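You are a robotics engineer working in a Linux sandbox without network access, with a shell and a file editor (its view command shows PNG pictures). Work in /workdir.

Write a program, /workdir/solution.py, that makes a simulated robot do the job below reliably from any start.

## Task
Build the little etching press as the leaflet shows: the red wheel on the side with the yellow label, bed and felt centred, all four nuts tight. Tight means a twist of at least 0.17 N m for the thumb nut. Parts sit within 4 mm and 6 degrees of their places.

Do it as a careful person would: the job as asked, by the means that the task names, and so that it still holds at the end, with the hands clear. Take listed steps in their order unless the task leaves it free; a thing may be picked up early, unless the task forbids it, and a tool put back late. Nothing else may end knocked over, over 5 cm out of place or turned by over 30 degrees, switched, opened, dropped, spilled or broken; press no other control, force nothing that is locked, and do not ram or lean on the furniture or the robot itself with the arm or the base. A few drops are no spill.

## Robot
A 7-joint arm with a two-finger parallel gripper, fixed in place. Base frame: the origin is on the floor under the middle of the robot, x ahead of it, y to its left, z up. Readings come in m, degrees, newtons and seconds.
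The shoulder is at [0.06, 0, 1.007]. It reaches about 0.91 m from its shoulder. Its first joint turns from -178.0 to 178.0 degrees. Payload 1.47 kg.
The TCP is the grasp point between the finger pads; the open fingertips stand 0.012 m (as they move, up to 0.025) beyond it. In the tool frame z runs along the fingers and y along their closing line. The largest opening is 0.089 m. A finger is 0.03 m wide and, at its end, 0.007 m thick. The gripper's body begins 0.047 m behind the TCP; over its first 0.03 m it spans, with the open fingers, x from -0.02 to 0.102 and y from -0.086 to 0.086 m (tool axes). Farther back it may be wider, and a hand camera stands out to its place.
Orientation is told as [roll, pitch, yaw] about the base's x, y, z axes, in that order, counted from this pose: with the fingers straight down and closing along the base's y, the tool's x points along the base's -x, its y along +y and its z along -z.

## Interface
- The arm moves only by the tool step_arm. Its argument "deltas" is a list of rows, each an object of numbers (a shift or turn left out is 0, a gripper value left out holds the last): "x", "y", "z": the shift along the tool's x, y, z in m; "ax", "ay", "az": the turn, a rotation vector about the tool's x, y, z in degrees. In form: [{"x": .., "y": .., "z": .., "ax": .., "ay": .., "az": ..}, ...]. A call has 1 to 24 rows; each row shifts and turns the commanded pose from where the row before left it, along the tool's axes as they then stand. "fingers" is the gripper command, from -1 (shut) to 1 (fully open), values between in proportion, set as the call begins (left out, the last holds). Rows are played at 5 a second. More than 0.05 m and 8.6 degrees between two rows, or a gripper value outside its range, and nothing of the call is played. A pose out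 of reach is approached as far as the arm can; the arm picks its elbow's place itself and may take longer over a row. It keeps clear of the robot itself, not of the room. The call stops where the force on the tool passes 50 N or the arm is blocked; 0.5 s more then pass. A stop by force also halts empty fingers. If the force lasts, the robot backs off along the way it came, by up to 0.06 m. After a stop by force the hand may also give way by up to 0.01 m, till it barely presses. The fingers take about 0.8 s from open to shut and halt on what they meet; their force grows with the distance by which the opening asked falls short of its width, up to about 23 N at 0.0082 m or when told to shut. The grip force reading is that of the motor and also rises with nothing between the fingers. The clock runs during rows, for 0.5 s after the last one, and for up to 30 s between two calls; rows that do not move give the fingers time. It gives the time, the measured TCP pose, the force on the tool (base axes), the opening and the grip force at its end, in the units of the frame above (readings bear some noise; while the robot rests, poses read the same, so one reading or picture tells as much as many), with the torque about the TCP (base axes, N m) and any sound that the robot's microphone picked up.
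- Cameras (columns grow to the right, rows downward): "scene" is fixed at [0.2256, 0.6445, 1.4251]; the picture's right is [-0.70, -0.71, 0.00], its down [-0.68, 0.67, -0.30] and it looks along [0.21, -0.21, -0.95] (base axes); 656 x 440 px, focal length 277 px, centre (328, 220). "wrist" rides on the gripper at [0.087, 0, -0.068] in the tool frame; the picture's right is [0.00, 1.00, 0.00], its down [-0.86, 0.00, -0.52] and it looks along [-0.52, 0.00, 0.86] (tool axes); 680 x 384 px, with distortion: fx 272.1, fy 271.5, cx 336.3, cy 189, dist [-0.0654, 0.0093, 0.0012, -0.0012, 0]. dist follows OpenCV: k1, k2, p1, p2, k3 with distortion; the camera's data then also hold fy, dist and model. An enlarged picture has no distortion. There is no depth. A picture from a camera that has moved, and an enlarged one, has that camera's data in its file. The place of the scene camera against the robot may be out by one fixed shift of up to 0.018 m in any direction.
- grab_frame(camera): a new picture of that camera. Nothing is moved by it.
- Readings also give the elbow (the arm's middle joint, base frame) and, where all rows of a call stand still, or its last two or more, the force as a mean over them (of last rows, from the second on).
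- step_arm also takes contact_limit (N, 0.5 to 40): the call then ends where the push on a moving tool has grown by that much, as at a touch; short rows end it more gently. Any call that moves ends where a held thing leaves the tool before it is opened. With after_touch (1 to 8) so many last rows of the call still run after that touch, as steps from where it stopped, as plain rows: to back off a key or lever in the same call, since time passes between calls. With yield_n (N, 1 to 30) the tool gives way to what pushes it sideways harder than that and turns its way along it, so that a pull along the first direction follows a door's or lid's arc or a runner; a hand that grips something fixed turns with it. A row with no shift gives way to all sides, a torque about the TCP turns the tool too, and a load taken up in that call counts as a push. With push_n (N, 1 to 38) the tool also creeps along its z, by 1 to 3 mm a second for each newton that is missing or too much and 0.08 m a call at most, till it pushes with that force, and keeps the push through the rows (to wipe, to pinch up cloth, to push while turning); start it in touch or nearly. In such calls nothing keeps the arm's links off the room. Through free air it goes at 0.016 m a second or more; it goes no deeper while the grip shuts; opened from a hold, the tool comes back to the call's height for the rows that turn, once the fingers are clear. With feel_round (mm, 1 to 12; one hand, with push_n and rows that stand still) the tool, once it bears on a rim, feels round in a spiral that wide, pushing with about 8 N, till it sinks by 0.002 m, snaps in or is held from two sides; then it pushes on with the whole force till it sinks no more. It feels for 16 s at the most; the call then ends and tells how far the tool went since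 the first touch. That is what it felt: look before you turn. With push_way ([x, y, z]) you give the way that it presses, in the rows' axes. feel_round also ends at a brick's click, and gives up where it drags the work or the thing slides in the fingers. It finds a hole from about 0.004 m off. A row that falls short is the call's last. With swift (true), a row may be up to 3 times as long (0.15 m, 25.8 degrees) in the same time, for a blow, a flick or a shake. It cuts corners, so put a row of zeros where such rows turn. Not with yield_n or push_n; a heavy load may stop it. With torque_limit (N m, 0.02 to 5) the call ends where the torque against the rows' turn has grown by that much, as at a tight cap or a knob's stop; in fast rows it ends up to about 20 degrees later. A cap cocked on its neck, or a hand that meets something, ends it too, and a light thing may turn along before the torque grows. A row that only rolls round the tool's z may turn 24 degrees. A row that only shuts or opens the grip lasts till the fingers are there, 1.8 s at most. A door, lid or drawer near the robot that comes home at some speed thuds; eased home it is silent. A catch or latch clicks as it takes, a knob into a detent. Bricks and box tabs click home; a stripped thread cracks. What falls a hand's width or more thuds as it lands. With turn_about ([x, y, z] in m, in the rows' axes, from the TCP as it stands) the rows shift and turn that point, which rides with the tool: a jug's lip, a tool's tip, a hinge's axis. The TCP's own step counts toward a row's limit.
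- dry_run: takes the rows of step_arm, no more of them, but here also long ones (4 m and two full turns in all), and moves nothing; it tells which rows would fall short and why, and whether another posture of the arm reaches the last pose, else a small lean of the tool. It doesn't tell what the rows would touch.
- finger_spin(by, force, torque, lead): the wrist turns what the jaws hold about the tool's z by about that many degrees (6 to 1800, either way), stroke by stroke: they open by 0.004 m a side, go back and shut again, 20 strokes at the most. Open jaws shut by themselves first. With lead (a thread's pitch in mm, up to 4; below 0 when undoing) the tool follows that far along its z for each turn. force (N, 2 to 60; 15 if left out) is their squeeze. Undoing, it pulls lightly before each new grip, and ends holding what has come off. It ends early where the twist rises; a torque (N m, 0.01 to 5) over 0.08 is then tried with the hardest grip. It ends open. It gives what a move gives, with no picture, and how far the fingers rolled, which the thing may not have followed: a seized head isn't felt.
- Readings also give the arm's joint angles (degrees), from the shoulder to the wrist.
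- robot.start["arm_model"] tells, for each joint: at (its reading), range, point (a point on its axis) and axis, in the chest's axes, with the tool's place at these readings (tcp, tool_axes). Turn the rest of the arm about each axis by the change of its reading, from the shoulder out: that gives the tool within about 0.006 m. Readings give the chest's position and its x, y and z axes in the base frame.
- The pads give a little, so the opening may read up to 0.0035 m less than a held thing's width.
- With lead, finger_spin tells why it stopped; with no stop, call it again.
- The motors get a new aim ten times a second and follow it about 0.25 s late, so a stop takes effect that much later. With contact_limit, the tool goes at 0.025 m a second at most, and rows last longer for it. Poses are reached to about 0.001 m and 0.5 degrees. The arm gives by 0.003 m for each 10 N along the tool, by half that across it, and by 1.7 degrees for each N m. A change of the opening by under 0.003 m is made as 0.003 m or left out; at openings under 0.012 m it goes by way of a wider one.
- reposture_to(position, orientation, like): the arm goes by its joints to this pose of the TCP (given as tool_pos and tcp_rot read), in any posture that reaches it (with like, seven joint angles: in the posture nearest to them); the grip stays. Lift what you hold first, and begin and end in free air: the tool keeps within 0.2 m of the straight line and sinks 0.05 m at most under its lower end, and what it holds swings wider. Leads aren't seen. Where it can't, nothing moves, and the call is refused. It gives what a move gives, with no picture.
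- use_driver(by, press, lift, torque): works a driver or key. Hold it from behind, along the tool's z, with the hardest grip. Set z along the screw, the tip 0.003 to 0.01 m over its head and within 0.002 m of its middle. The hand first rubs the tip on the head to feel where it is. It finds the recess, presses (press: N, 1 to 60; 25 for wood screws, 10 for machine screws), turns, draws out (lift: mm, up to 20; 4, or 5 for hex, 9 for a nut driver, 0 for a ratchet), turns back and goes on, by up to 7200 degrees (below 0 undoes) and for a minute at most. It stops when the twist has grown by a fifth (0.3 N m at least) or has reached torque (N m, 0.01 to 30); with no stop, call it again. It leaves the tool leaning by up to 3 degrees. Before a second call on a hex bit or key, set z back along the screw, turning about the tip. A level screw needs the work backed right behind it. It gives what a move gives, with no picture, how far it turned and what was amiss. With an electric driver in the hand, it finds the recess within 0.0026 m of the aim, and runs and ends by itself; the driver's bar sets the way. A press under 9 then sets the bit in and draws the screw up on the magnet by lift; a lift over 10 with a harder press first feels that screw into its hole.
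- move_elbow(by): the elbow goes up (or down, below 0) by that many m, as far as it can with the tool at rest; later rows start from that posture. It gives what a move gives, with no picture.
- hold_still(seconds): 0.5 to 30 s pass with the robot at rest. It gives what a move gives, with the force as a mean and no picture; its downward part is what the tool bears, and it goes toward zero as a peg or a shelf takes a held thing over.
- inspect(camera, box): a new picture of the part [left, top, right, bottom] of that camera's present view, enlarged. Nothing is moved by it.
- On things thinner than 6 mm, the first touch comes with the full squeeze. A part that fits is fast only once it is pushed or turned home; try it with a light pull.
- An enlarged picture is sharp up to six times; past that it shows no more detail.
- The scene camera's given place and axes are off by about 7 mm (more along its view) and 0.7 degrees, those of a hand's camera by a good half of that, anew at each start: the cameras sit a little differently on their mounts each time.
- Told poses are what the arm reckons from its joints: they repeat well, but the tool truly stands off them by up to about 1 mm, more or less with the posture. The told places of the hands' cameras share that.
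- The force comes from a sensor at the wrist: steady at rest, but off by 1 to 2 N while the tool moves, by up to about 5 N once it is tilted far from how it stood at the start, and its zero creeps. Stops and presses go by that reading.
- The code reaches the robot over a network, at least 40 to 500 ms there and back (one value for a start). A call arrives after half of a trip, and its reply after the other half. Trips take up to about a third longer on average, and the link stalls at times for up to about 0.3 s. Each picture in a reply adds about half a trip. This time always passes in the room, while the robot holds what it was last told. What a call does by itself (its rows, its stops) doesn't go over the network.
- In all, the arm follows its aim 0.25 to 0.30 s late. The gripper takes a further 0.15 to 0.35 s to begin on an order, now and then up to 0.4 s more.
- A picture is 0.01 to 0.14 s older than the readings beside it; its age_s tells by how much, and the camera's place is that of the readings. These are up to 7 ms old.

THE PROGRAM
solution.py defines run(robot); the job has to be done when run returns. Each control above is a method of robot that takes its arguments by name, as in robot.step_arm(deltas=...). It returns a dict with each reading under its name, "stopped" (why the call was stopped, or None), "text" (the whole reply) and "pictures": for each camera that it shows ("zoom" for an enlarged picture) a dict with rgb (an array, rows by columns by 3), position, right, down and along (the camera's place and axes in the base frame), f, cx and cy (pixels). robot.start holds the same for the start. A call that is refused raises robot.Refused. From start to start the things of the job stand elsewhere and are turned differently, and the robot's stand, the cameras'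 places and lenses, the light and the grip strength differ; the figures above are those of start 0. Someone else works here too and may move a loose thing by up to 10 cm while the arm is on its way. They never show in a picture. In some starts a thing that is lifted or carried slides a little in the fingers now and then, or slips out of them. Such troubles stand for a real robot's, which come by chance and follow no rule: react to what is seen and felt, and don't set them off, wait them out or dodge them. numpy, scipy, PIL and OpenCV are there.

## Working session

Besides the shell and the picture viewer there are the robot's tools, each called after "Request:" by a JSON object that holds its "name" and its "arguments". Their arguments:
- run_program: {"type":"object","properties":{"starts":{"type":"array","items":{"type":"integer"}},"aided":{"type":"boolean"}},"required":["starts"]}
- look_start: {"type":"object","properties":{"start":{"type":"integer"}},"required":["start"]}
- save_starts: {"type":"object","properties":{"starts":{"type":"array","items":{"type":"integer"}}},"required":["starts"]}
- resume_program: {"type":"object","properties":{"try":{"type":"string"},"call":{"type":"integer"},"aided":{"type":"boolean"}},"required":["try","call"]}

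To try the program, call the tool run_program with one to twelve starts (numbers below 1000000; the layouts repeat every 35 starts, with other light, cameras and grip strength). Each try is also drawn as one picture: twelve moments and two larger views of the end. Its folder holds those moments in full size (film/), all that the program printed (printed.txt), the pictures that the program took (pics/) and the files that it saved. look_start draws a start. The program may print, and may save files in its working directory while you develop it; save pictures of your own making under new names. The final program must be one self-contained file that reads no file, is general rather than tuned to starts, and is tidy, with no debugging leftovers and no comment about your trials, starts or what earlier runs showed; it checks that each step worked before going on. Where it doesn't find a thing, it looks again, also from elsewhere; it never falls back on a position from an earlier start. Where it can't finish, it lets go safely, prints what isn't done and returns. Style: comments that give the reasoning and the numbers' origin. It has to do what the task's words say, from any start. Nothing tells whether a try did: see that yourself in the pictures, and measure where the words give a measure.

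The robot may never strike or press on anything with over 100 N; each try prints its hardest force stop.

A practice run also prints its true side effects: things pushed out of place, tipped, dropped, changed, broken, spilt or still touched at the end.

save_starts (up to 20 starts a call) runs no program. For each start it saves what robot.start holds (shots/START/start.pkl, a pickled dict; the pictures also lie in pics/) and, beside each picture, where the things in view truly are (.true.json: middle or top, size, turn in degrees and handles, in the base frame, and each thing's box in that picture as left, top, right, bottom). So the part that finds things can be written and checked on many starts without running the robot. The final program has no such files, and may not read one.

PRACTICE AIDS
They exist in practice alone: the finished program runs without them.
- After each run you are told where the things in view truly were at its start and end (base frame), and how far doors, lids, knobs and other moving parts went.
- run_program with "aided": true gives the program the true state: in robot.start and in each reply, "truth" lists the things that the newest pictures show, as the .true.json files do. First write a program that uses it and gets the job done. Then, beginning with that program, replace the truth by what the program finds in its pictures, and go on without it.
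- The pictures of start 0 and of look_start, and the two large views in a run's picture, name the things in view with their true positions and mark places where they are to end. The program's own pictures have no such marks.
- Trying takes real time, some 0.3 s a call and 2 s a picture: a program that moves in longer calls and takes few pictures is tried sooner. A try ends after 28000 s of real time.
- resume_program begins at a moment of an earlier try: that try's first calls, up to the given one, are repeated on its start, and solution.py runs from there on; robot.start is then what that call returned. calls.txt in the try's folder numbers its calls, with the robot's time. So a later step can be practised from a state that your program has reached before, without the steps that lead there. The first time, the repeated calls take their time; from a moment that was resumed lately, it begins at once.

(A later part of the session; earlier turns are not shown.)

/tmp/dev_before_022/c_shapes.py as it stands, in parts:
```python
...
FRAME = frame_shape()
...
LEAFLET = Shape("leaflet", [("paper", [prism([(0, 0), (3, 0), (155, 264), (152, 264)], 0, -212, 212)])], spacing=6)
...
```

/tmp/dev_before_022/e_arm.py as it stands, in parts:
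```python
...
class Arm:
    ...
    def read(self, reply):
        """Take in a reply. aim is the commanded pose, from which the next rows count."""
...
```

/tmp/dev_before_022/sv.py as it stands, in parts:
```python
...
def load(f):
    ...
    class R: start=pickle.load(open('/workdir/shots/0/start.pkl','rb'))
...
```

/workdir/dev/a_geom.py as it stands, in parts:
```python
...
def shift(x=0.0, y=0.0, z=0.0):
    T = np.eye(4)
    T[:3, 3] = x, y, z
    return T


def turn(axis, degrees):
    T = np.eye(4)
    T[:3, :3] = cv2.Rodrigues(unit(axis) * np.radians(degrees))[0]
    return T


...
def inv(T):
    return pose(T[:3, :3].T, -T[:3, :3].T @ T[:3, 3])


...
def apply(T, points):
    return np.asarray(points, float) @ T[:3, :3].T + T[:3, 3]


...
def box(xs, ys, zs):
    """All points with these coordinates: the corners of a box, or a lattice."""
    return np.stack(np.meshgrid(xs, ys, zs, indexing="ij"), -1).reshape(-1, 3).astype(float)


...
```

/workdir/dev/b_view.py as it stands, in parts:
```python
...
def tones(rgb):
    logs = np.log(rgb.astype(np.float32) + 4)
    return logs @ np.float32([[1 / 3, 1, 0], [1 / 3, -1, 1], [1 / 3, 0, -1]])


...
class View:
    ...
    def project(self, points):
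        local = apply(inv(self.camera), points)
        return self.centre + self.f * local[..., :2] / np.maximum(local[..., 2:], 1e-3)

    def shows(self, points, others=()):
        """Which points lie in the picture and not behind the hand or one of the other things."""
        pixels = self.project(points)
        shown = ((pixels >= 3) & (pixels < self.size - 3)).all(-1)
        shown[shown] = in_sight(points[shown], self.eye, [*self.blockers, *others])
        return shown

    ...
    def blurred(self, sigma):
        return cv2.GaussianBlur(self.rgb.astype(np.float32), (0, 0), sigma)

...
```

```bash
cd /workdir && cat dev/c_shapes.py dev/e_arm.py
```

```text
# ---------------------------------------------------------------------------
# The kit. All sizes were measured by fitting these shapes to close pictures.
# Standing parts have their origin in the middle of their underside, rollers
# in the middle of their barrel.
# ---------------------------------------------------------------------------
CHEEK_Y, STUD_X = 37.0, 27.0  # middle of a cheek, and of a stud
SLOT_Z, REST_Z, POST_Z, STUD_Z = 21.5, 46.5, 93.0, 109.0  # slot floor, bed rests, cheek tops, stud tips
BOARD_Z, RISER_Z = 8.0, 17.0


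def frame_shape():
    """The bed runs along x, and the yellow label lies on the side of -y."""
    post = prism([(8.45, 9.6), (36, 9.6), (36, POST_Z), (10.3, POST_Z), (8.45, 89.7)], 1, 32.05, 41.95)
    sill = box((-8.45, 8.45), (32.05, 41.95), (9.6, SLOT_Z))
    rest = box((61.2, 70.8), (-32.8, 32.8), (9.6, REST_Z - 5))
    pad = box((61.2, 70.8), (-32.8, 32.8), (REST_Z - 5, REST_Z))
    lip = prism([(27.5, REST_Z), (32.8, REST_Z), (32.8, 50.9), (29.8, 50.9)], 0, 61.2, 70.8)
    stud = lathe([(3, POST_Z), (3, STUD_Z - 2), (2, STUD_Z)], 18) + (STUD_X, CHEEK_Y, 0)
    base = box((-94.4, 94.4), (-45.4, 45.4), (3.2, 9.6))
    label = box((42.9, 91.2), (-45.1, -34), (9.5, 9.95))
    return Shape("frame", [("green", [base] + mirrored([post], X, Y) + mirrored([sill], Y) + mirrored([rest], X)),
                           ("grey", mirrored([pad], X) + mirrored([lip, stud], X, Y)), ("yellow", [label])], spacing=3)


def slider_shape(name, colour, notched):
    """A body that fits the slot, between two flanges that are chamfered underneath."""
    top = 8 if notched else 16
    flange = prism([(6.6, 0), (8.5, 0), (8.5, top), (5.5, top), (5.5, 1.9)], 0, -12, 12)
    solids = mirrored([flange], Y) + [box((-8, 8), (-5.5, 5.5), (0, top))]
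    if notched:
        ear = prism([(4.3, 8), (12, 8), (12, 16), (7.2, 16), (4.3, 12.4)], 1, 5.5, 8.5)
        wall = prism([(4.3, 8), (8, 8), (8, 16), (7.2, 16), (4.3, 12.4)], 1, -5.5, 5.5)
        solids += mirrored([ear], X, Y) + mirrored([wall], X)
    return Shape(name, [(colour, solids)], spacing=1, flips=[Z], rests=(-Z, X, -X, Y, -Y, Z), widths=(24, 17, 16))


def drum(radius, a, b, chamfer=1.2, sides=24):
    """A cylinder along y from a to b."""
    profile = [(radius - chamfer, a), (radius, a + chamfer), (radius, b - chamfer), (radius - chamfer, b)]
    return lathe(profile, sides)[:, [0, 2, 1]]


def hole(radius, x, z):
    return lathe([(radius, z)]) + (x, 0, 0), Z if z else -Z


def slab_shape(name, colour, length, width, height, rests=(-Z, Z), **more):
    slab = box((-length / 2, length / 2), (-width / 2, width / 2), (0, height))
    return Shape(name, [(colour, [slab])], flips=(X, Y, Z), rests=rests, **more)


def roller_board_shape():
    """The board with two V cradles for each roller and two risers each for bed and felt."""
    solids = [box((-120, 120), (-105, 105), (0, BOARD_Z))]
    for x, middle, top in ((32, -35, 24), (88, -15, 32)):
        half = prism([(0, BOARD_Z), (14, BOARD_Z), (14, top), (12, top), (0, top - 9)], 1, 17, 23)
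        solids += [s + (x, middle, 0) for s in mirrored([half], X, Y)]
    for x, y, reach in ((-60, -35, 35), (-30, 69.5, 55)):
        solids += [s + (x, y, 0) for s in mirrored([box((reach - 4, reach + 4), (-20, 20), (BOARD_Z, RISER_Z))], X)]
    return Shape("roller board", [("wood", solids)], spacing=3)


def fittings_board_shape():
    """The board with two risers for each yoke bar."""
    risers = [box((x - 3, x + 3), (65, 75), (BOARD_Z, RISER_Z)) for x in (39, 67)]
    board = box((-110, 110), (-105, 105), (0, BOARD_Z))
    return Shape("fittings board", [("wood", [board] + mirrored(risers, X))], spacing=3)


def rounded(half, low, high, radius):
    """The outline of a plate with round corners."""
    return [(side * (half - radius + radius * np.cos(a)), z)
            for side in (-1, 1) for a in np.radians([0, 30, 60, 90])
            for z in (high - radius + radius * np.sin(a), low + radius - radius * np.sin(a))]


FRAME = frame_shape()
BEARING = slider_shape("bearing", "brass", True)
BLOCK = slider_shape("pressure block", "blue", False)
BARREL = drum(13, -27.2, 27.2, sides=36)
DRIVE = Shape("drive roller", [("red", [drum(27, -66.2, -56.2, sides=48)]),
                               ("grey", [BARREL, drum(3.7, -56.2, 46.7, 0.5), drum(7.4, -69.2, -66.2, 0.5)])],
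              spacing=1.5, axis=Y, widths=(26, 0, 0), weight=3)
ROLLER = Shape("top roller", [("grey", [BARREL, drum(3.7, -42, 42, 0.5)] + mirrored([drum(7.8, 33.1, 41.1)], Y))],
               spacing=1.5, flips=[Z], axis=Y, widths=(26, 0, 0), weight=2.5)
BED = slab_shape("bed", "grey", 170, 54, 6, spacing=3, widths=(0, 54, 0), weight=1.5)
FELT = slab_shape("felt", "cream", 110, 52, 2.8, spacing=2.5, widths=(0, 52, 0))
YOKE = slab_shape("yoke bar", "grey", 72, 14, 7.8, rests=(-Z, Y, -Y, Z), spacing=1.5, widths=(72, 14, 8),
                  marks=[hole(3.7, x, z) for x in (-27.2, 27.2) for z in (0, 7.8)])
NUT = Shape("thumb nut", [("brass", [lathe([(12.5, 6), (12.5, 14), (11.55, 15)], 36), lathe([(8.1, 0), (8.1, 6)])])],
            [hole(4.35, 0, 15), hole(4.35, 0, 0)], 1, axis=Z, rests=(-Z, X, Z), widths=(0, 25, 15))
ROLLER_BOARD, FITTINGS_BOARD = roller_board_shape(), fittings_board_shape()
# The leaflet's panel leans back from its foot, which is taken as the origin.
LEAFLET = Shape("leaflet", [("paper", [prism([(0, 0), (3, 0), (155, 264), (152, 264)], 0, -212, 212)])], spacing=6)


def fingertip(opening):
    """How far the fingertips stand beyond the TCP. Each finger swings on a 55 mm link."""
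    return np.sqrt(55 ** 2 - (opening / 2 - 8.9) ** 2) - 29.6


def finger_shape(opening):
    """Both fingers in tool axes, exactly enough to calibrate the camera on: a pad on a plate."""
    pad = prism(rounded(14.6, -35, -1.5, 2.6), 1, 0.05, 2.15)
    plate = prism(rounded(15.8, -36, 0, 3.85), 1, 2.15, 7.1)
    solids = mirrored([s + (0, opening / 2, fingertip(opening)) for s in (pad, plate)], Y)
    shape = Shape("fingers", [("grey", solids)], spacing=1)
    shape.keep_edges(shape.point[:, 2] > fingertip(opening) - 28)  # farther back the links join in
    return shape


@functools.lru_cache(None)
def hand(opening, whole=True):
    """The hand's outer form in tool axes: all of it, or only the jaws that its camera sees."""
    y, z = opening / 2, fingertip(opening)
    pad = box((-14.6, 14.6), (y, y + 3), (z - 36, z - 1.5))
    plate = prism([(-15.8, z - 36), (-15.8, z - 2.3), (-13.5, z), (13.5, z), (15.8, z - 2.3), (15.8, z - 36)],
                  1, y + 2.15, y + 7.1)
    back = prism([(y + 5, z - 8), (y + 7.1, z - 8), (y + 14.2, z - 12), (y + 20, z - 44), (y + 5, z - 44)], 0, -8, 8)
    link = prism([(y + 3, z - 36), (y + 20, z - 36), (y + 42, z - 46), (y + 42, z - 66), (50, -77), (0, -47)],
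                 0, -20, 20)
    palm = box((-20, 20), (-52, 52), (-77, -47))
    body = np.vstack([box((-20, 20), (-52, 52), (-77,)), box((-42, 42), (-55, 55), (-110, -160))])
    wrist = lathe([(50, -160), (65, -200), (65, -310)], 12)
    camera = box((68, 103), (-22, 22), (-90, -50))
    strut = np.vstack([box((68, 103), (-12, 12), (-90, -70)), box((20,), (-12, 12), (-150, -90))])
    socket = box((-60, -20), (-19, 19), (-120, -77))  # the dark box opposite the camera
    return Solids(mirrored([pad, plate, back, link], Y) + ([palm, body, wrist, camera, strut, socket] if whole else []))


# ---------------------------------------------------------------------------
# The arm
# ---------------------------------------------------------------------------
DOWN = np.diag([-1.0, 1.0, -1.0])  # the tool's axes at tcp_rot = 0
WIDE = 89  # the jaws' largest opening


class Mishap(Exception):
    """Something near spot is not as it was thought to be: look again before going on."""

    def __init__(self, what, spot=None):
        super().__init__(what)
        self.spot = spot


class Arm:
    """The robot's controls in poses and mm, and a model of what the arm reaches."""

    def __init__(self, robot):
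        self.robot = robot
        start, model = robot.start, robot.start["arm_model"]
        chest = pose(np.array(start["chest axes"]).T, 1000 * np.array(start["chest position"]))
        self.rest = np.radians(model["at"])
        self.pivots = apply(chest, 1000 * np.array(model["point"]))
        self.axes = unit(model["axis"]) @ chest[:3, :3].T
        self.rest_tool = chest @ pose(np.array(model["tool_axes"]).T, 1000 * np.array(model["tcp"]))
        self.shoulder = self.pivots[1]
        self.aim = np.eye(4)
        self.read(start)
        wrist = start["pictures"]["wrist"]
        self.lens = wrist["f"], np.array([wrist["cx"], wrist["cy"]]), np.array(wrist["rgb"].shape[1::-1])
        self.mount, self.wood = np.eye(4), WOOD
        self.camera, self.pictures = inv(self.tool) @ View(wrist, self.mount, self.wood).told, 1

    def call(self, control, **arguments):
        try:
            return getattr(self.robot, control)(**arguments)
        except self.robot.Refused as refusal:
            self.aim = self.tool
            raise Mishap(f"{control} was refused ({refusal})", self.tool[:3, 3]) from None

    def read(self, reply):
        """Take in a reply. aim is the commanded pose, from which the next rows count."""
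        R = Rotation.from_euler("xyz", reply["tcp_rot"], degrees=True).as_matrix()
        self.tool = pose(R @ DOWN, 1000 * np.array(reply["tool_pos"]))
        self.opening = 1000 * reply["grip_width"]
        self.force, self.moment = np.array(reply["force"]), np.array(reply["moment"])
        self.joints = np.array(reply["joint angles"])
        self.stopped = reply.get("stopped") or ""
        # Readings are noisier than the sum of the rows, but a stop voids that sum.
        distance, degrees = gap(self.aim, self.tool)
        self.aim = blend(self.aim, self.tool, 1 if self.stopped or distance > 3 or degrees > 1.5 else 0.2)

    def forward(self, joints):
        """The tool's poses, and their Jacobians, for rows of joint angles (rad)."""
        T, axes, pivots = np.tile(np.eye(4), (len(joints), 1, 1)), [], []
        for axis, pivot, change in zip(self.axes, self.pivots, (joints - self.rest).T):
            axes.append(T[:, :3, :3] @ axis)
            pivots.append(T[:, :3, :3] @ pivot + T[:, :3, 3])
            R = Rotation.from_rotvec(change[:, None] * axis).as_matrix()
            T = T @ pose(R, pivot - R @ pivot)
        T = T @ self.rest_tool
        return T, np.concatenate([np.cross(axes, T[:, :3, 3] - pivots), axes], 2).transpose(1, 2, 0)

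    def solve(self, tools):
        """Joint angles (degrees) for a row of poses, with the elbow up; nan where out of reach."""
        x, z, out = tools[:, :3, 0], tools[:, :3, 2], tools[:, :3, 3] - self.shoulder
        level = x + x[:, 2:] / (1 - z[:, 2:]) * (z - Z)  # the tool's x, once its z is turned straight down
        joints = np.tile(np.radians([0.0, 10, 0, 100, 0, 75, 0]), (len(tools), 1))
        joints[:, 0] = np.arctan2(out[:, 1], out[:, 0])
        joints[:, 6] = joints[:, 0] - np.arctan2(level[:, 1], level[:, 0])
        # A radian counts like 300 mm, about the length of the hand.
        # The third joint, which swings the elbow out, is made dear to use.
        weight, cost = np.repeat([1 / 300, 1], 3), 1e-3 * np.diag([1, 1, 30, 1, 1, 1, 1])
        todo = np.arange(len(tools))
        for _ in range(14):
            if not len(todo):
                break
            now, J = self.forward(joints[todo])
            twist = np.cross(now[:, :3, :3], tools[todo, :3, :3], axis=1).sum(2) / 2
            miss = weight * np.c_[tools[todo, :3, 3] - now[:, :3, 3], twist]
            Jt = J.transpose(0, 2, 1) * weight
            step = np.linalg.solve(Jt @ Jt.transpose(0, 2, 1) + cost, Jt @ miss[..., None])[..., 0]
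            joints[todo] += step / np.maximum(1, np.abs(step).max(1, keepdims=True) / 0.6)
            todo = todo[np.abs(miss).max(1) > 1e-3]
        joints[todo] = np.nan
        return wrap(np.degrees(joints))

    def strain(self, tools):
        """For a row of poses: 0 where easy, 1 at the edge of what is used, inf beyond."""
        q = self.solve(tools).T
        # The arm is straight at an elbow angle of 24 degrees; near that, and near
        # the end of a joint's range, it swings its elbow about or falls short.
        share = np.max([(abs(q[0]) - 150) / 20, (75 - q[3]) / 35, (q[3] - 140) / 22, (abs(q[4]) - 40) / 40,
                        (20 - q[5]) / 50, (q[5] - 125) / 30, (abs(q[6]) - 120) / 42], 0)
        return np.where(share <= 1, np.maximum(share, 0), np.inf)

    def play(self, poses, stride=40, settle=1, **options):
        """Move through the poses in straight lines, stride mm a row. False if the move was stopped.

        Rows stay a little under the robot's limits of 50 mm and 8.6 degrees.
        """
        aims = [self.aim]
        for goal in poses:
            begin, (distance, degrees) = aims[-1], gap(aims[-1], goal)
            count = int(max(distance / stride, degrees / 8)) + 1
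            aims += [blend(begin, goal, (k + 1) / count) for k in range(count)]
        aims = aims[1:] + aims[-1:] * settle
        for first in range(0, len(aims), 24):
            rows = []
            for aim in aims[first:first + 24]:
                # An arm that has fallen behind catches up row by row. And since the robot
                # rounds each row to 0.1 mm, what is lost is carried over to the next.
                distance, degrees = gap(self.aim, aim)
                step = inv(self.aim) @ blend(self.aim, aim, 1 / max(1, distance / 49, degrees / 8.4))
                mm, degrees = step[:3, 3].round(1), rotvec(step).round(1)
                self.aim = self.aim @ nudged(np.eye(4), np.r_[mm, np.radians(degrees)])
                rows.append(dict(zip(("x", "y", "z", "ax", "ay", "az"), map(float, (*mm / 1000, *degrees)))))
            self.read(self.call("step_arm", deltas=rows, **options))
            if self.stopped:
                return False
        return True

    def swing(self, goal):
        """Poses on the straight line from here to the goal, turned as the joints would turn the hand."""
        end = self.solve(goal[None])[0]
        end = np.where(np.isnan(end), self.joints, end)
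        count = int(max(np.abs(end - self.joints).max() / 8, gap(self.aim, goal)[0] / 35)) + 2
        path = self.forward(np.radians(np.linspace(self.joints, end, count)))[0]
        path[:, :3, 3] = np.linspace(self.aim[:3, 3], goal[:3, 3], count)
        path[0], path[-1] = self.aim, goal
        return path

    def fingers(self, opening):
        """Drive the fingers to an opening in mm, and wait till they are there."""
        self.play([], settle=3, fingers=float(np.clip(opening / 44.4 - 1, -1, 1)))

    def pause(self):
        """Let the arm come to rest, so that the force reads true."""
        self.read(self.call("hold_still", seconds=0.5))

    def raise_elbow(self):
        """Bring the elbow back up if it has swung out to the side, where it might sweep the leaflet over."""
        if abs(np.prod(np.sin(np.radians(self.joints[1:3])))) > 0.6:
            self.read(self.call("move_elbow", by=0.3))

    def spin(self, **options):
        self.read(self.call("finger_spin", **options))
        self.aim = self.tool

    def picture(self, pixel, zoom):
        """An enlarged wrist picture round that pixel of the whole view."""
        size = self.lens[2]
        half = size / zoom / 2
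        middle = np.clip(pixel, half, size - half)
        corners = [int(round(v)) for v in (*(middle - half), *(middle + half))]
        reply = self.call("inspect", camera="wrist", box=corners)
        view = View(reply["pictures"]["zoom"], self.mount, self.wood)
        # The camera's told place is steadier than the tool's reading. So the offset
        # between the two is averaged, and the tool's pose is taken from the camera's.
        self.pictures += 1
        self.camera = blend(self.camera, inv(self.tool) @ view.told, 1 / self.pictures)
        view.tool, view.opening = view.told @ inv(self.camera), self.opening
        view.blockers = [(hand(round(self.opening), False), view.tool)]
        return view

    def picture_of(self, points, room=1.25):
        """The most enlarged picture (6 times at most) that holds all the points."""
        f, centre, size = self.lens
        local = apply(inv(self.tool @ self.camera @ self.mount), points)
        flat = local[:, :2] / np.maximum(local[:, 2:], 1e-3)
        barrel = 1 - 0.06 * np.minimum((flat ** 2).sum(1, keepdims=True), 2)  # the lens's k1
        pixels = np.clip(centre + f * flat * barrel, 0, size)
        low, high = pixels.min(0), pixels.max(0)
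        return self.picture((low + high) / 2, np.clip(np.min(size / (room * (high - low) + 1)), 1, 6))

    def panorama(self):
        """One sharp picture of all that lies beyond the open fingertips, from six enlarged ones."""
        f, centre, size = 780.0, np.array([1000.0, 550.0]), (2000, 760)
        canvas, gains = np.zeros((size[1], size[0], 3), np.float32), np.zeros(size[::-1], np.float32)
        for spot in itertools.product((0.5, 0.17, 0.83), (0.505, 0.17)):
            tile = self.picture(self.lens[2] * spot, 2.9)
            warp = np.c_[f / tile.f * np.eye(2), centre - f / tile.f * tile.centre]
            rgb = cv2.warpAffine(tile.rgb, warp, size, borderMode=cv2.BORDER_REPLICATE)
            covered = cv2.warpAffine(np.ones_like(tile.rgb[..., 0]), warp, size) > 0
            # Each tile has its own exposure; the overlap tells by how much it differs.
            old, new = covered & (gains > 0), covered & (gains == 0)
            gain = (canvas[old].sum() + 1) / (rgb[old].sum() + 1)
            canvas[new], gains[new] = gain * rgb[new], gain
        # Away from the seams each tile gets its exposure back, so that bright places stay in range.
        canvas /= cv2.blur(np.where(gains > 0, gains, 1), (301, 301))[..., None]
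        return tile.redrawn(np.uint8(np.minimum(canvas, 255)), f, centre)

    def viewpoint(self, target, distance, side, slant, lean=20):
        """The tool pose from which the camera sees target at that distance.

        side is the direction, seen from the target, in which the camera lies and
        slant the angle of the line of sight from the vertical. lean is the angle
        between that line and the fingers, 31 for the middle of the picture; less
        keeps the target farther from the fingertips.
        """
        R = (turn(Z, side) @ turn(Y, 180 + slant - lean) @ turn(Z, 180))[:3, :3]
        eye = target + distance * (turn(Z, side) @ turn(Y, slant))[:3, 2]
        return pose(R, eye - R @ self.camera[:3, 3])
```

```bash
cd /workdir && ls runs/*/d00?_survey.pkl | wc -l && cat > dev/t38.py <<'EOF'
# tones of bed, felt and wood in survey dumps
exec(open('/workdir/dev/sv.py').read())
np.set_printoptions(suppress=True,precision=2,linewidth=220)
seen=set()
for f in sorted(glob.glob('/workdir/runs/*/d00?_survey.pkl'))[::-1]:
    s=f.split('start')[1].split('/')[0]
    if s in seen: continue
    seen.add(s)
    D,V,b=load(f); w=b.world
    out='%3s wood %s'%(s,np.array(D['wood']))
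    # wood as seen in the panoramas, all and unclipped
    A=[];U=[]
    for v in V:
        rgb=v.rgb[::4,::4].reshape(-1,3); t=tones(rgb); m=(np.abs(t-D['wood'])<(0.6,0.13,0.15)).all(1)
        A.append(t[m]); U.append(rgb[m,0])
    A=np.vstack(A);U=np.concatenate(U)
    out+=' clip %.2f unclipped %s'%((U>245).mean(),np.median(A[U<235],0)-D['wood'])
    for name,P0 in (('press bed',box(np.arange(-70,71,5),(-15,0,15),[3])),('felt pad',box(np.arange(-40,41,5),(-15,0,15),[1.4]))):
        L=[t for t in D['truth'] if t['name']==name]
        if not L: continue
        t=L[0]; T=shift(*(1000*np.array(t['centre'])))@turn(Z,t['yaw']); R=[]
        for v in V:
            P=apply(T,P0)
            if not v.shows(P).all(): continue
            c,r=v.project(P).round().astype(int).T
            R.append(np.median(tones(v.blurred(0.8)[r,c])-v.wood,0))
        if R: out+=' | %s %s'%(name[:5],np.mean(R,0))
    out+=' | '+' '.join('%s'%(n[:3]) for n,T,s in D['things'] if n in('bed','felt','top roller','yoke bar'))
    print(out,flush=True)
EOF
python dev/t38.py
```

```text
69
 83 wood [5.1  0.29 0.41] clip 0.11 unclipped [-0.13  0.02  0.02] | press [-0.07 -0.14 -0.28] | felt  [ 0.47 -0.27 -0.3 ] | bed fel top yok yok
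 82 wood [4.82 0.28 0.43] clip 0.00 unclipped [ 0.06 -0.   -0.01] | press [ 0.04 -0.16 -0.31] | felt  [ 0.38 -0.14 -0.19] | bed fel top yok yok
 80 wood [4.48 0.24 0.3 ] clip 0.00 unclipped [ 0.15 -0.01 -0.03] | press [ 0.47 -0.1  -0.15] | felt  [ 0.81 -0.24 -0.16] | fel yok
 79 wood [4.79 0.26 0.4 ] clip 0.00 unclipped [0.05 0.02 0.01] | press [ 0.02 -0.14 -0.29] | felt  [ 0.04 -0.05 -0.08] | bed yok yok
 78 wood [4.83 0.24 0.42] clip 0.00 unclipped [ 0.2  -0.01 -0.03] | press [-0.13 -0.16 -0.31] | felt  [ 0.31 -0.19 -0.23] | bed fel top yok yok
 77 wood [5.12 0.16 0.3 ] clip 0.15 unclipped [-0.14  0.04  0.05] | press [-0.02 -0.12 -0.24] | felt  [ 0.41 -0.13 -0.16] | bed fel top yok yok
 74 wood [4.72 0.3  0.47] clip 0.00 unclipped [ 0.07  0.01 -0.  ] | press [ 0.07 -0.16 -0.33] | felt  [ 0.43 -0.12 -0.19] | bed fel top yok yok
 70 wood [5.21 0.25 0.37] clip 0.46 unclipped [-0.23  0.03  0.03] | press [ 0.   -0.13 -0.27] | felt  [ 0.34 -0.25 -0.28] | bed fel top yok yok
 87 wood [4.95 0.25 0.39] clip 0.07 unclipped [0.02 0.01 0.01] | bed fel top yok yok
 84 wood [4.65 0.29 0.48] clip 0.00 unclipped [0.03 0.02 0.01] | bed fel top yok yok
 81 wood [4.79 0.29 0.45] clip 0.00 unclipped [-0.01  0.    0.  ] | bed fel top yok yok
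 76 wood [4.89 0.23 0.39] clip 0.00 unclipped [0.03 0.   0.  ] | bed fel top yok yok
 75 wood [5.04 0.24 0.34] clip 0.17 unclipped [0.01 0.01 0.03] | bed fel top yok yok
 73 wood [4.59 0.28 0.47] clip 0.00 unclipped [0.09 0.01 0.01] | bed fel top yok yok
 72 wood [4.72 0.23 0.38] clip 0.00 unclipped [-0.02  0.02  0.01] | bed fel top yok yok
 71 wood [4.78 0.29 0.46] clip 0.00 unclipped [-0.06  0.01  0.01] | bed fel top yok yok
 53 wood [4.81 0.29 0.42] clip 0.00 unclipped [0.04 0.   0.  ] | press [ 0.03 -0.15 -0.29] | felt  [ 0.38 -0.12 -0.16] | bed fel top yok yok
 50 wood [4.98 0.23 0.39] clip 0.00 unclipped [-0.07  0.01  0.01] | press [ 0.17 -0.17 -0.33] | felt  [ 0.37 -0.14 -0.18] | bed fel top yok yok
 47 wood [4.69 0.21 0.46] clip 0.00 unclipped [0.15 0.02 0.  ] | press [ 0.08 -0.15 -0.31] | felt  [ 0.45 -0.11 -0.18] | bed fel top yok yok
 46 wood [4.97 0.23 0.4 ] clip 0.00 unclipped [-0.02  0.01  0.02] | press [-0.04 -0.12 -0.26] | felt  [ 0.39 -0.12 -0.15] | bed fel top
 45 wood [4.75 0.29 0.43] clip 0.00 unclipped [0.05 0.01 0.01] | press [ 0.12 -0.18 -0.31] | felt  [ 0.38 -0.13 -0.17] | bed fel top yok yok
 39 wood [5.08 0.23 0.39] clip 0.00 unclipped [-0.07  0.01  0.  ] | press [ 0.3  -0.18 -0.33] | felt  [ 0.42 -0.18 -0.2 ] | bed fel top yok yok
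 38 wood [4.76 0.26 0.42] clip 0.00 unclipped [0.03 0.01 0.01] | press [ 0.21 -0.17 -0.31] | felt  [ 0.38 -0.12 -0.17] | bed fel top yok yok
 36 wood [5.09 0.25 0.4 ] clip 0.01 unclipped [-0.1   0.01  0.02] | press [-0.14 -0.14 -0.27] | felt  [ 0.38 -0.14 -0.17] | bed fel top yok yok
 51 wood [4.62 0.21 0.41] clip 0.00 unclipped [-0.04  0.02  0.02] | press [-0.07 -0.13 -0.28] | felt  [ 0.43 -0.1  -0.16] | bed fel top yok yok
 44 wood [5.1  0.21 0.32] clip 0.00 unclipped [-0.1   0.01  0.02] | press [ 0.05 -0.15 -0.25] | felt  [ 0.1  -0.06 -0.08] | bed fel top yok yok
 43 wood [4.45 0.22 0.38] clip 0.00 unclipped [ 0.32  0.01 -0.  ] | press [-0.15 -0.13 -0.29] | felt  [ 0.4  -0.1  -0.17] | bed fel top yok yok
 42 wood [4.84 0.34 0.49] clip 0.00 unclipped [0.02 0.01 0.01] | press [ 0.2  -0.18 -0.33] | felt  [ 0.39 -0.13 -0.17] | bed fel top yok yok
 41 wood [4.61 0.26 0.45] clip 0.00 unclipped [0.2  0.02 0.  ] | press [ 0.22 -0.15 -0.31] | felt  [ 0.43 -0.11 -0.17] | bed fel top yok yok
 40 wood [4.36 0.36 0.45] clip 0.00 unclipped [0.32 0.04 0.04] | press [-0.01 -0.13 -0.28] | felt  [ 0.47 -0.1  -0.15] | bed fel top yok yok
 37 wood [4.8  0.29 0.43] clip 0.00 unclipped [0.03 0.01 0.02] | press [ 0.13 -0.15 -0.3 ] | felt  [ 0.41 -0.12 -0.16] | bed fel top yok yok
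 35 wood [5.   0.23 0.38] clip 0.00 unclipped [-0.02  0.01  0.01] | press [-0.3  -0.13 -0.27] | felt  [ 0.39 -0.14 -0.16] | bed fel top yok yok
 54 wood [4.96 0.29 0.39] clip 0.05 unclipped [-0.02  0.02  0.03] | press [ 0.08 -0.14 -0.27] | felt  [ 0.41 -0.14 -0.15] | bed fel top yok yok
 52 wood [4.8  0.28 0.44] clip 0.00 unclipped [ 0.14 -0.   -0.01] | press [ 0.2  -0.17 -0.34] | felt  [ 0.42 -0.15 -0.19] | bed fel top yok yok
 49 wood [4.71 0.24 0.35] clip 0.00 unclipped [0.01 0.02 0.02] | press [ 0.05 -0.14 -0.26] | felt  [ 0.42 -0.1  -0.14] | bed fel top yok yok
 48 wood [4.7  0.26 0.42] clip 0.00 unclipped [0.09 0.02 0.01] | press [-0.01 -0.14 -0.29] | felt  [ 0.49 -0.13 -0.18] | bed fel top yok yok
 15 wood [5.04 0.25 0.4 ] clip 0.23 unclipped [-0.01  0.01  0.02] | press [-0.07 -0.15 -0.29] | felt  [ 0.34 -0.21 -0.22] | bed fel top yok yok
  8 wood [4.91 0.32 0.45] clip 0.00 unclipped [-0.04  0.01  0.01] | press [ 0.36 -0.19 -0.33] | felt  [ 0.46 -0.14 -0.17] | bed fel top yok yok
  3 wood [4.84 0.25 0.36] clip 0.00 unclipped [-0.05  0.01  0.01] | press [ 0.11 -0.16 -0.28] | felt  [ 0.42 -0.12 -0.15] | bed fel top yok yok
 19 wood [4.89 0.25 0.42] clip 0.00 unclipped [-0.08  0.    0.01] | press [ 0.32 -0.19 -0.34] | felt  [ 0.44 -0.14 -0.18] | bed fel top yok yok
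 12 wood [4.77 0.27 0.46] clip 0.00 unclipped [0.02 0.   0.  ] | press [ 0.22 -0.18 -0.33] | felt  [ 0.51 -0.14 -0.19] | bed fel top yok yok
 11 wood [4.6  0.25 0.41] clip 0.00 unclipped [ 0.38  0.01 -0.  ] | press [-0.05 -0.16 -0.3 ] | felt  [ 0.41 -0.17 -0.21] | bed fel top yok yok
 10 wood [4.65 0.23 0.42] clip 0.00 unclipped [ 0.3   0.02 -0.  ] | press [ 0.22 -0.16 -0.33] | felt  [ 0.45 -0.14 -0.18] | bed fel top yok yok
  1 wood [4.8  0.27 0.32] clip 0.01 unclipped [0.11 0.02 0.03] | press [ 0.05 -0.12 -0.21] | felt  [ 0.42 -0.12 -0.11] | bed fel top yok yok
  9 wood [4.63 0.29 0.48] clip 0.00 unclipped [0.02 0.01 0.01] | press [ 0.21 -0.19 -0.33] | felt  [ 0.08 -0.05 -0.05] | bed fel top yok yok
  7 wood [4.74 0.26 0.42] clip 0.25 unclipped [0.14 0.02 0.04] | press [-0.09 -0.13 -0.26] | felt  [ 0.42 -0.19 -0.16] | bed fel top yok yok
  5 wood [4.7  0.26 0.44] clip 0.00 unclipped [0.02 0.01 0.  ] | press [ 0.13 -0.19 -0.33] | felt  [ 0.4  -0.13 -0.18] | bed fel top yok yok
  4 wood [4.94 0.22 0.37] clip 0.00 unclipped [-0.02  0.01  0.01] | press [ 0.2  -0.17 -0.29] | felt  [ 0.44 -0.12 -0.15] | bed fel top yok yok
  2 wood [4.77 0.33 0.49] clip 0.00 unclipped [0.01 0.03 0.02] | press [ 0.2  -0.15 -0.3 ] | felt  [ 0.45 -0.1  -0.16] | bed fel top yok yok
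 18 wood [5.07 0.24 0.37] clip 0.12 unclipped [-0.06  0.02  0.03] | press [-0.06 -0.13 -0.25] | felt  [ 0.38 -0.18 -0.15] | bed fel top yok yok
 16 wood [4.77 0.28 0.44] clip 0.00 unclipped [0.1  0.01 0.01] | press [ 0.06 -0.15 -0.29] | felt  [ 0.4  -0.12 -0.16] | bed fel top yok yok
  6 wood [4.72 0.22 0.38] clip 0.00 unclipped [0.06 0.02 0.01] | press [-0.06 -0.13 -0.26] | felt  [ 0.42 -0.1  -0.15] | bed fel top yok yok
 17 wood [5.02 0.25 0.43] clip 0.01 unclipped [-0.05  0.01  0.01] | press [ 0.15 -0.16 -0.32] | felt  [ 0.38 -0.15 -0.17] | bed fel top yok yok
 14 wood [5.07 0.21 0.38] clip 0.03 unclipped [-0.07  0.02  0.02] | press [-0.28 -0.13 -0.27] | felt  [ 0.34 -0.13 -0.18] | bed fel top yok yok
 13 wood [4.8  0.25 0.45] clip 0.00 unclipped [0.02 0.02 0.01] | press [ 0.19 -0.17 -0.32] | felt  [ 0.44 -0.13 -0.19] | bed fel top yok yok
  0 wood [4.97 0.29 0.38] clip 0.00 unclipped [-0.01  0.01  0.02] | press [-0.11 -0.13 -0.26] | felt  [ 0.37 -0.18 -0.18] | bed fel top yok yok
```

```bash
cd /workdir && cat > dev/t39.py <<'EOF'
# wood measured on the bench round the frame, against the estimate in use
exec(open('/workdir/dev/sv.py').read())
np.set_printoptions(suppress=True,precision=2,linewidth=220)
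seen=set()
for f in sorted(glob.glob('/workdir/runs/*/d00?_survey.pkl'))[::-1]:
    s=f.split('start')[1].split('/')[0]
    if s in seen: continue
    seen.add(s)
    D,V,b=load(f); w=b.world
    out='%3s wood %s'%(s,np.array(D['wood']))
    leaf=w.fixtures[LEAFLET].pose
    A=[];F=[]
    for v in V:
        P=apply(leaf,box(np.arange(-350,351,5),np.arange(-220,-10,5),[0])); P=P[v.shows(P,[(FRAME,w.frame)])]
        c,r=v.project(P).round().astype(int).T; A.append(np.median(tones(v.rgb[r,c]),0))
        P=apply(leaf,box(np.arange(-750,751,10),np.arange(-450,-10,10),[0])); L=apply(inv(leaf),P)
        P=P[(np.abs(L[:,0])>np.abs(w.top[:,0]).max()+20)|(L[:,1]<w.top[:,1].min()-20)]; P=P[v.shows(P)]
        c,r=v.project(P).round().astype(int).T
        if len(P)>50: F.append(np.median(tones(v.rgb[r,c]),0))
    print(out,'bench',np.median(A,0),'diff',np.median(A,0)-D['wood'],'per view',np.array([a[0]-v.wood[0] for a,v in zip(A,V)]),'floor',np.median(F,0) if F else '',flush=True)
EOF
python dev/t39.py
```

```text
 83 wood [5.1  0.29 0.41] bench [4.95 0.31 0.43] diff [-0.16  0.02  0.02] per view [-0.12 -0.21 -0.09 -0.01] floor [4.2  0.25 0.28]
 82 wood [4.82 0.28 0.43] bench [4.77 0.29 0.43] diff [-0.05  0.01  0.  ] per view [-0.15 -0.14 -0.08 -0.06] floor [4.29 0.2  0.23]
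 80 wood [4.48 0.24 0.3 ] bench [5.12 0.3  0.45] diff [0.64 0.06 0.14] per view [0.61 0.47 0.34 0.48] floor [4.51 0.22 0.26]
 79 wood [4.79 0.26 0.4 ] bench [4.73 0.29 0.42] diff [-0.06  0.03  0.02] per view [-0.23 -0.13 -0.06 -0.02] floor [4.1  0.18 0.22]
 78 wood [4.83 0.24 0.42] bench [4.96 0.23 0.4 ] diff [ 0.13 -0.01 -0.02] per view [-0.1  -0.13 -0.06 -0.03] floor [4.12 0.15 0.24]
 77 wood [5.12 0.16 0.3 ] bench [4.96 0.2  0.35] diff [-0.15  0.05  0.05] per view [-0.27 -0.18 -0.09  0.02] floor [4.33 0.1  0.15]
 74 wood [4.72 0.3  0.47] bench [4.72 0.32 0.47] diff [0.   0.02 0.  ] per view [-0.14 -0.12 -0.04 -0.02] floor [4.36 0.2  0.27]
 70 wood [5.21 0.25 0.37] bench [5.2  0.25 0.37] diff [-0. -0. -0.] per view [-0.05 -0.01  0.02  0.01] floor [4.57 0.19 0.21]
 87 wood [4.95 0.25 0.39] bench [4.96 0.26 0.4 ] diff [0.01 0.01 0.01] per view [-0.12 -0.11 -0.06 -0.02] floor [4.46 0.16 0.2 ]
 84 wood [4.65 0.29 0.48] bench [4.61 0.32 0.51] diff [-0.04  0.03  0.02] per view [-0.15 -0.1  -0.02 -0.03] floor [4.22 0.18 0.28]
 81 wood [4.79 0.29 0.45] bench [4.71 0.3  0.46] diff [-0.08  0.01  0.01] per view [-0.13 -0.12 -0.06 -0.04] floor [4.35 0.18 0.24]
 76 wood [4.89 0.23 0.39] bench [4.84 0.24 0.4 ] diff [-0.05  0.01  0.01] per view [-0.13 -0.12 -0.08 -0.03] floor [4.4  0.13 0.2 ]
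 75 wood [5.04 0.24 0.34] bench [5.03 0.24 0.36] diff [-0.    0.01  0.02] per view [-0.11 -0.14 -0.05 -0.02] floor [4.18 0.19 0.23]
 73 wood [4.59 0.28 0.47] bench [4.57 0.3  0.49] diff [-0.02  0.02  0.02] per view [-0.16 -0.19 -0.07 -0.09] floor [4.22 0.18 0.26]
 72 wood [4.72 0.23 0.38] bench [4.67 0.25 0.4 ] diff [-0.06  0.02  0.02] per view [-0.12 -0.12 -0.01 -0.  ] floor [4.22 0.12 0.18]
 71 wood [4.78 0.29 0.46] bench [4.62 0.31 0.48] diff [-0.16  0.02  0.02] per view [-0.16 -0.1  -0.1  -0.08] floor [4.31 0.19 0.26]
 53 wood [4.81 0.29 0.42] bench [4.78 0.3  0.43] diff [-0.03  0.01  0.01] per view [-0.15 -0.11 -0.02 -0.03] floor [4.25 0.2  0.24]
 50 wood [4.98 0.23 0.39] bench [4.83 0.24 0.41] diff [-0.14  0.01  0.02] per view [-0.14 -0.15 -0.03 -0.05] floor [4.47 0.12 0.18]
 47 wood [4.69 0.21 0.46] bench [4.71 0.24 0.47] diff [0.02 0.03 0.01] per view [-0.14 -0.14 -0.09 -0.07] floor [4.17 0.14 0.26]
 46 wood [4.97 0.23 0.4 ] bench [4.9  0.24 0.44] diff [-0.07  0.02  0.04] per view [-0.09 -0.12 -0.03  0.02] floor [4.37 0.17 0.26]
 45 wood [4.75 0.29 0.43] bench [4.73 0.31 0.45] diff [-0.01  0.01  0.02] per view [-0.11 -0.08 -0.06 -0.03] floor [4.34 0.19 0.23]
 39 wood [5.08 0.23 0.39] bench [4.94 0.24 0.41] diff [-0.15  0.01  0.02] per view [-0.1  -0.11 -0.1  -0.03] floor [4.6  0.13 0.19]
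 38 wood [4.76 0.26 0.42] bench [4.68 0.28 0.44] diff [-0.08  0.02  0.02] per view [-0.16 -0.18 -0.08 -0.07] floor [4.43 0.15 0.22]
 36 wood [5.09 0.25 0.4 ] bench [4.86 0.27 0.42] diff [-0.23  0.01  0.02] per view [-0.16 -0.2  -0.12 -0.09] floor [4.1  0.18 0.24]
 51 wood [4.62 0.21 0.41] bench [4.5  0.23 0.43] diff [-0.11  0.02  0.02] per view [-0.16 -0.13 -0.07 -0.02] floor [3.98 0.13 0.23]
 44 wood [5.1  0.21 0.32] bench [4.93 0.23 0.36] diff [-0.17  0.02  0.03] per view [-0.13 -0.12 -0.05  0.04] floor [4.3  0.17 0.21]
 43 wood [4.45 0.22 0.38] bench [4.69 0.24 0.39] diff [0.24 0.02 0.01] per view [-0.13 -0.15  0.   -0.01] floor [3.97 0.17 0.22]
 42 wood [4.84 0.34 0.49] bench [4.73 0.37 0.51] diff [-0.11  0.02  0.02] per view [-0.12 -0.17 -0.08 -0.09] floor [4.41 0.23 0.28]
 41 wood [4.61 0.26 0.45] bench [4.71 0.28 0.46] diff [0.1  0.02 0.01] per view [-0.13 -0.11 -0.06 -0.08] floor [4.31 0.18 0.26]
 40 wood [4.36 0.36 0.45] bench [4.7  0.39 0.49] diff [0.34 0.03 0.04] per view [0.07 0.02 0.02 0.  ] floor [4.08 0.28 0.29]
 37 wood [4.8  0.29 0.43] bench [4.77 0.3  0.45] diff [-0.03  0.02  0.03] per view [-0.11 -0.12 -0.01 -0.01] floor [4.35 0.2  0.24]
 35 wood [5.   0.23 0.38] bench [4.88 0.24 0.41] diff [-0.12  0.01  0.02] per view [-0.11 -0.16 -0.07 -0.04] floor [3.8  0.17 0.25]
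 54 wood [4.96 0.29 0.39] bench [4.88 0.31 0.42] diff [-0.09  0.02  0.03] per view [-0.16 -0.12 -0.03 -0.02] floor [4.46 0.21 0.22]
 52 wood [4.8  0.28 0.44] bench [4.85 0.29 0.44] diff [ 0.05  0.   -0.  ] per view [-0.13 -0.1  -0.05 -0.09] floor [4.52 0.17 0.22]
 49 wood [4.71 0.24 0.35] bench [4.63 0.27 0.37] diff [-0.08  0.03  0.03] per view [-0.11 -0.09 -0.11  0.01] floor [4.11 0.16 0.15]
 48 wood [4.7  0.26 0.42] bench [4.69 0.3  0.44] diff [-0.    0.03  0.02] per view [-0.2  -0.2  -0.07 -0.04] floor [4.31 0.17 0.22]
 15 wood [5.04 0.25 0.4 ] bench [5.07 0.25 0.4 ] diff [ 0.03 -0.   -0.  ] per view [-0.06 -0.11 -0.06  0.  ] floor [4.43 0.17 0.24]
  8 wood [4.91 0.32 0.45] bench [4.77 0.34 0.46] diff [-0.13  0.02  0.02] per view [-0.1  -0.1  -0.08 -0.09] floor [4.45 0.21 0.24]
  3 wood [4.84 0.25 0.36] bench [4.69 0.27 0.38] diff [-0.15  0.02  0.03] per view [-0.19 -0.17 -0.08 -0.03] floor [4.25 0.16 0.18]
 19 wood [4.89 0.25 0.42] bench [4.7  0.26 0.44] diff [-0.19  0.02  0.02] per view [-0.12 -0.12 -0.08 -0.1 ] floor [4.38 0.14 0.2 ]
 12 wood [4.77 0.27 0.46] bench [4.7  0.28 0.47] diff [-0.07  0.02  0.01] per view [-0.11 -0.09 -0.08 -0.07] floor [4.26 0.17 0.26]
 11 wood [4.6  0.25 0.41] bench [4.98 0.25 0.4 ] diff [ 0.38 -0.   -0.01] per view [-0.03  0.01  0.03 -0.03] floor [4.44 0.16 0.2 ]
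 10 wood [4.65 0.23 0.42] bench [4.88 0.25 0.42] diff [ 0.22  0.02 -0.  ] per view [-0.13 -0.12  0.02 -0.03] floor [4.51 0.14 0.21]
  1 wood [4.8  0.27 0.32] bench [4.9  0.3  0.37] diff [0.1  0.03 0.05] per view [-0.14 -0.07 -0.02  0.03] floor [4.3  0.23 0.21]
  9 wood [4.63 0.29 0.48] bench [4.57 0.31 0.5 ] diff [-0.06  0.02  0.02] per view [-0.12 -0.1  -0.06 -0.05] floor [4.24 0.18 0.28]
  7 wood [4.74 0.26 0.42] bench [4.96 0.28 0.45] diff [0.23 0.02 0.03] per view [-0.21 -0.2  -0.07  0.03] floor [4.29 0.19 0.25]
  5 wood [4.7  0.26 0.44] bench [4.64 0.27 0.45] diff [-0.05  0.01  0.01] per view [-0.14 -0.1  -0.08 -0.03] floor [4.28 0.15 0.23]
  4 wood [4.94 0.22 0.37] bench [4.83 0.23 0.39] diff [-0.1   0.01  0.02] per view [-0.15 -0.12 -0.06 -0.03] floor [4.52 0.14 0.19]
  2 wood [4.77 0.33 0.49] bench [4.71 0.36 0.52] diff [-0.05  0.03  0.04] per view [-0.12 -0.12 -0.05 -0.03] floor [4.33 0.24 0.3 ]
 18 wood [5.07 0.24 0.37] bench [5.03 0.26 0.39] diff [-0.04  0.01  0.02] per view [-0.11 -0.11 -0.03  0.01] floor [4.35 0.18 0.23]
 16 wood [4.77 0.28 0.44] bench [4.79 0.3  0.46] diff [0.02 0.02 0.02] per view [-0.17 -0.13 -0.06 -0.03] floor [4.35 0.19 0.25]
  6 wood [4.72 0.22 0.38] bench [4.74 0.25 0.41] diff [0.02 0.02 0.03] per view [-0.11 -0.13 -0.03  0.02] floor [4.19 0.14 0.19]
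 17 wood [5.02 0.25 0.43] bench [4.89 0.26 0.44] diff [-0.13  0.01  0.01] per view [-0.13 -0.11 -0.04 -0.06] floor [4.56 0.14 0.22]
 14 wood [5.07 0.21 0.38] bench [4.91 0.22 0.4 ] diff [-0.16  0.02  0.02] per view [-0.16 -0.18 -0.09 -0.06] floor [4.34 0.13 0.2 ]
 13 wood [4.8  0.25 0.45] bench [4.7  0.28 0.46] diff [-0.1   0.03  0.01] per view [-0.14 -0.16 -0.06 -0.07] floor [4.41 0.15 0.23]
  0 wood [4.97 0.29 0.38] bench [4.92 0.3  0.41] diff [-0.04  0.01  0.03] per view [-0.13 -0.12 -0.05 -0.02] floor [4.34 0.21 0.21]
```

```bash
cd /workdir && ls runs/023_start80/pics | head -30; ls runs/023_start80/pics | wc -l; ls -d runs/*/pics | wc -l; head -20 runs/023_start80/calls.txt | cut -c1-150; du -sh runs; df -h /workdir | tail -1
```

```text
000_scene.json
000_scene.png
000_wrist.json
000_wrist.png
004_zoom.json
004_zoom.png
005_zoom.json
005_zoom.png
007_zoom.json
007_zoom.png
008_zoom.json
008_zoom.png
012_zoom.json
012_zoom.png
013_zoom.json
013_zoom.png
014_zoom.json
014_zoom.png
018_zoom.json
018_zoom.png
019_zoom.json
019_zoom.png
020_zoom.json
020_zoom.png
024_zoom.json
024_zoom.png
025_zoom.json
025_zoom.png
026_zoom.json
026_zoom.png
1072
92
1 5.4 s step_arm
2 6.3 s step_arm
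3 6.4 s inspect
4 6.6 s inspect
5 9.6 s step_arm
6 9.7 s inspect
7 9.9 s inspect
8 18.0 s step_arm
9 20.5 s step_arm
10 20.6 s inspect
11 20.8 s inspect
12 21.0 s inspect
13 26.6 s step_arm
14 27.4 s step_arm
15 27.6 s inspect
16 27.8 s inspect
17 28.0 s inspect
18 33.5 s step_arm
19 34.4 s step_arm
20 34.5 s inspect
7.9G	runs
/dev/vda        252G  9.4G   72G  12% /
```

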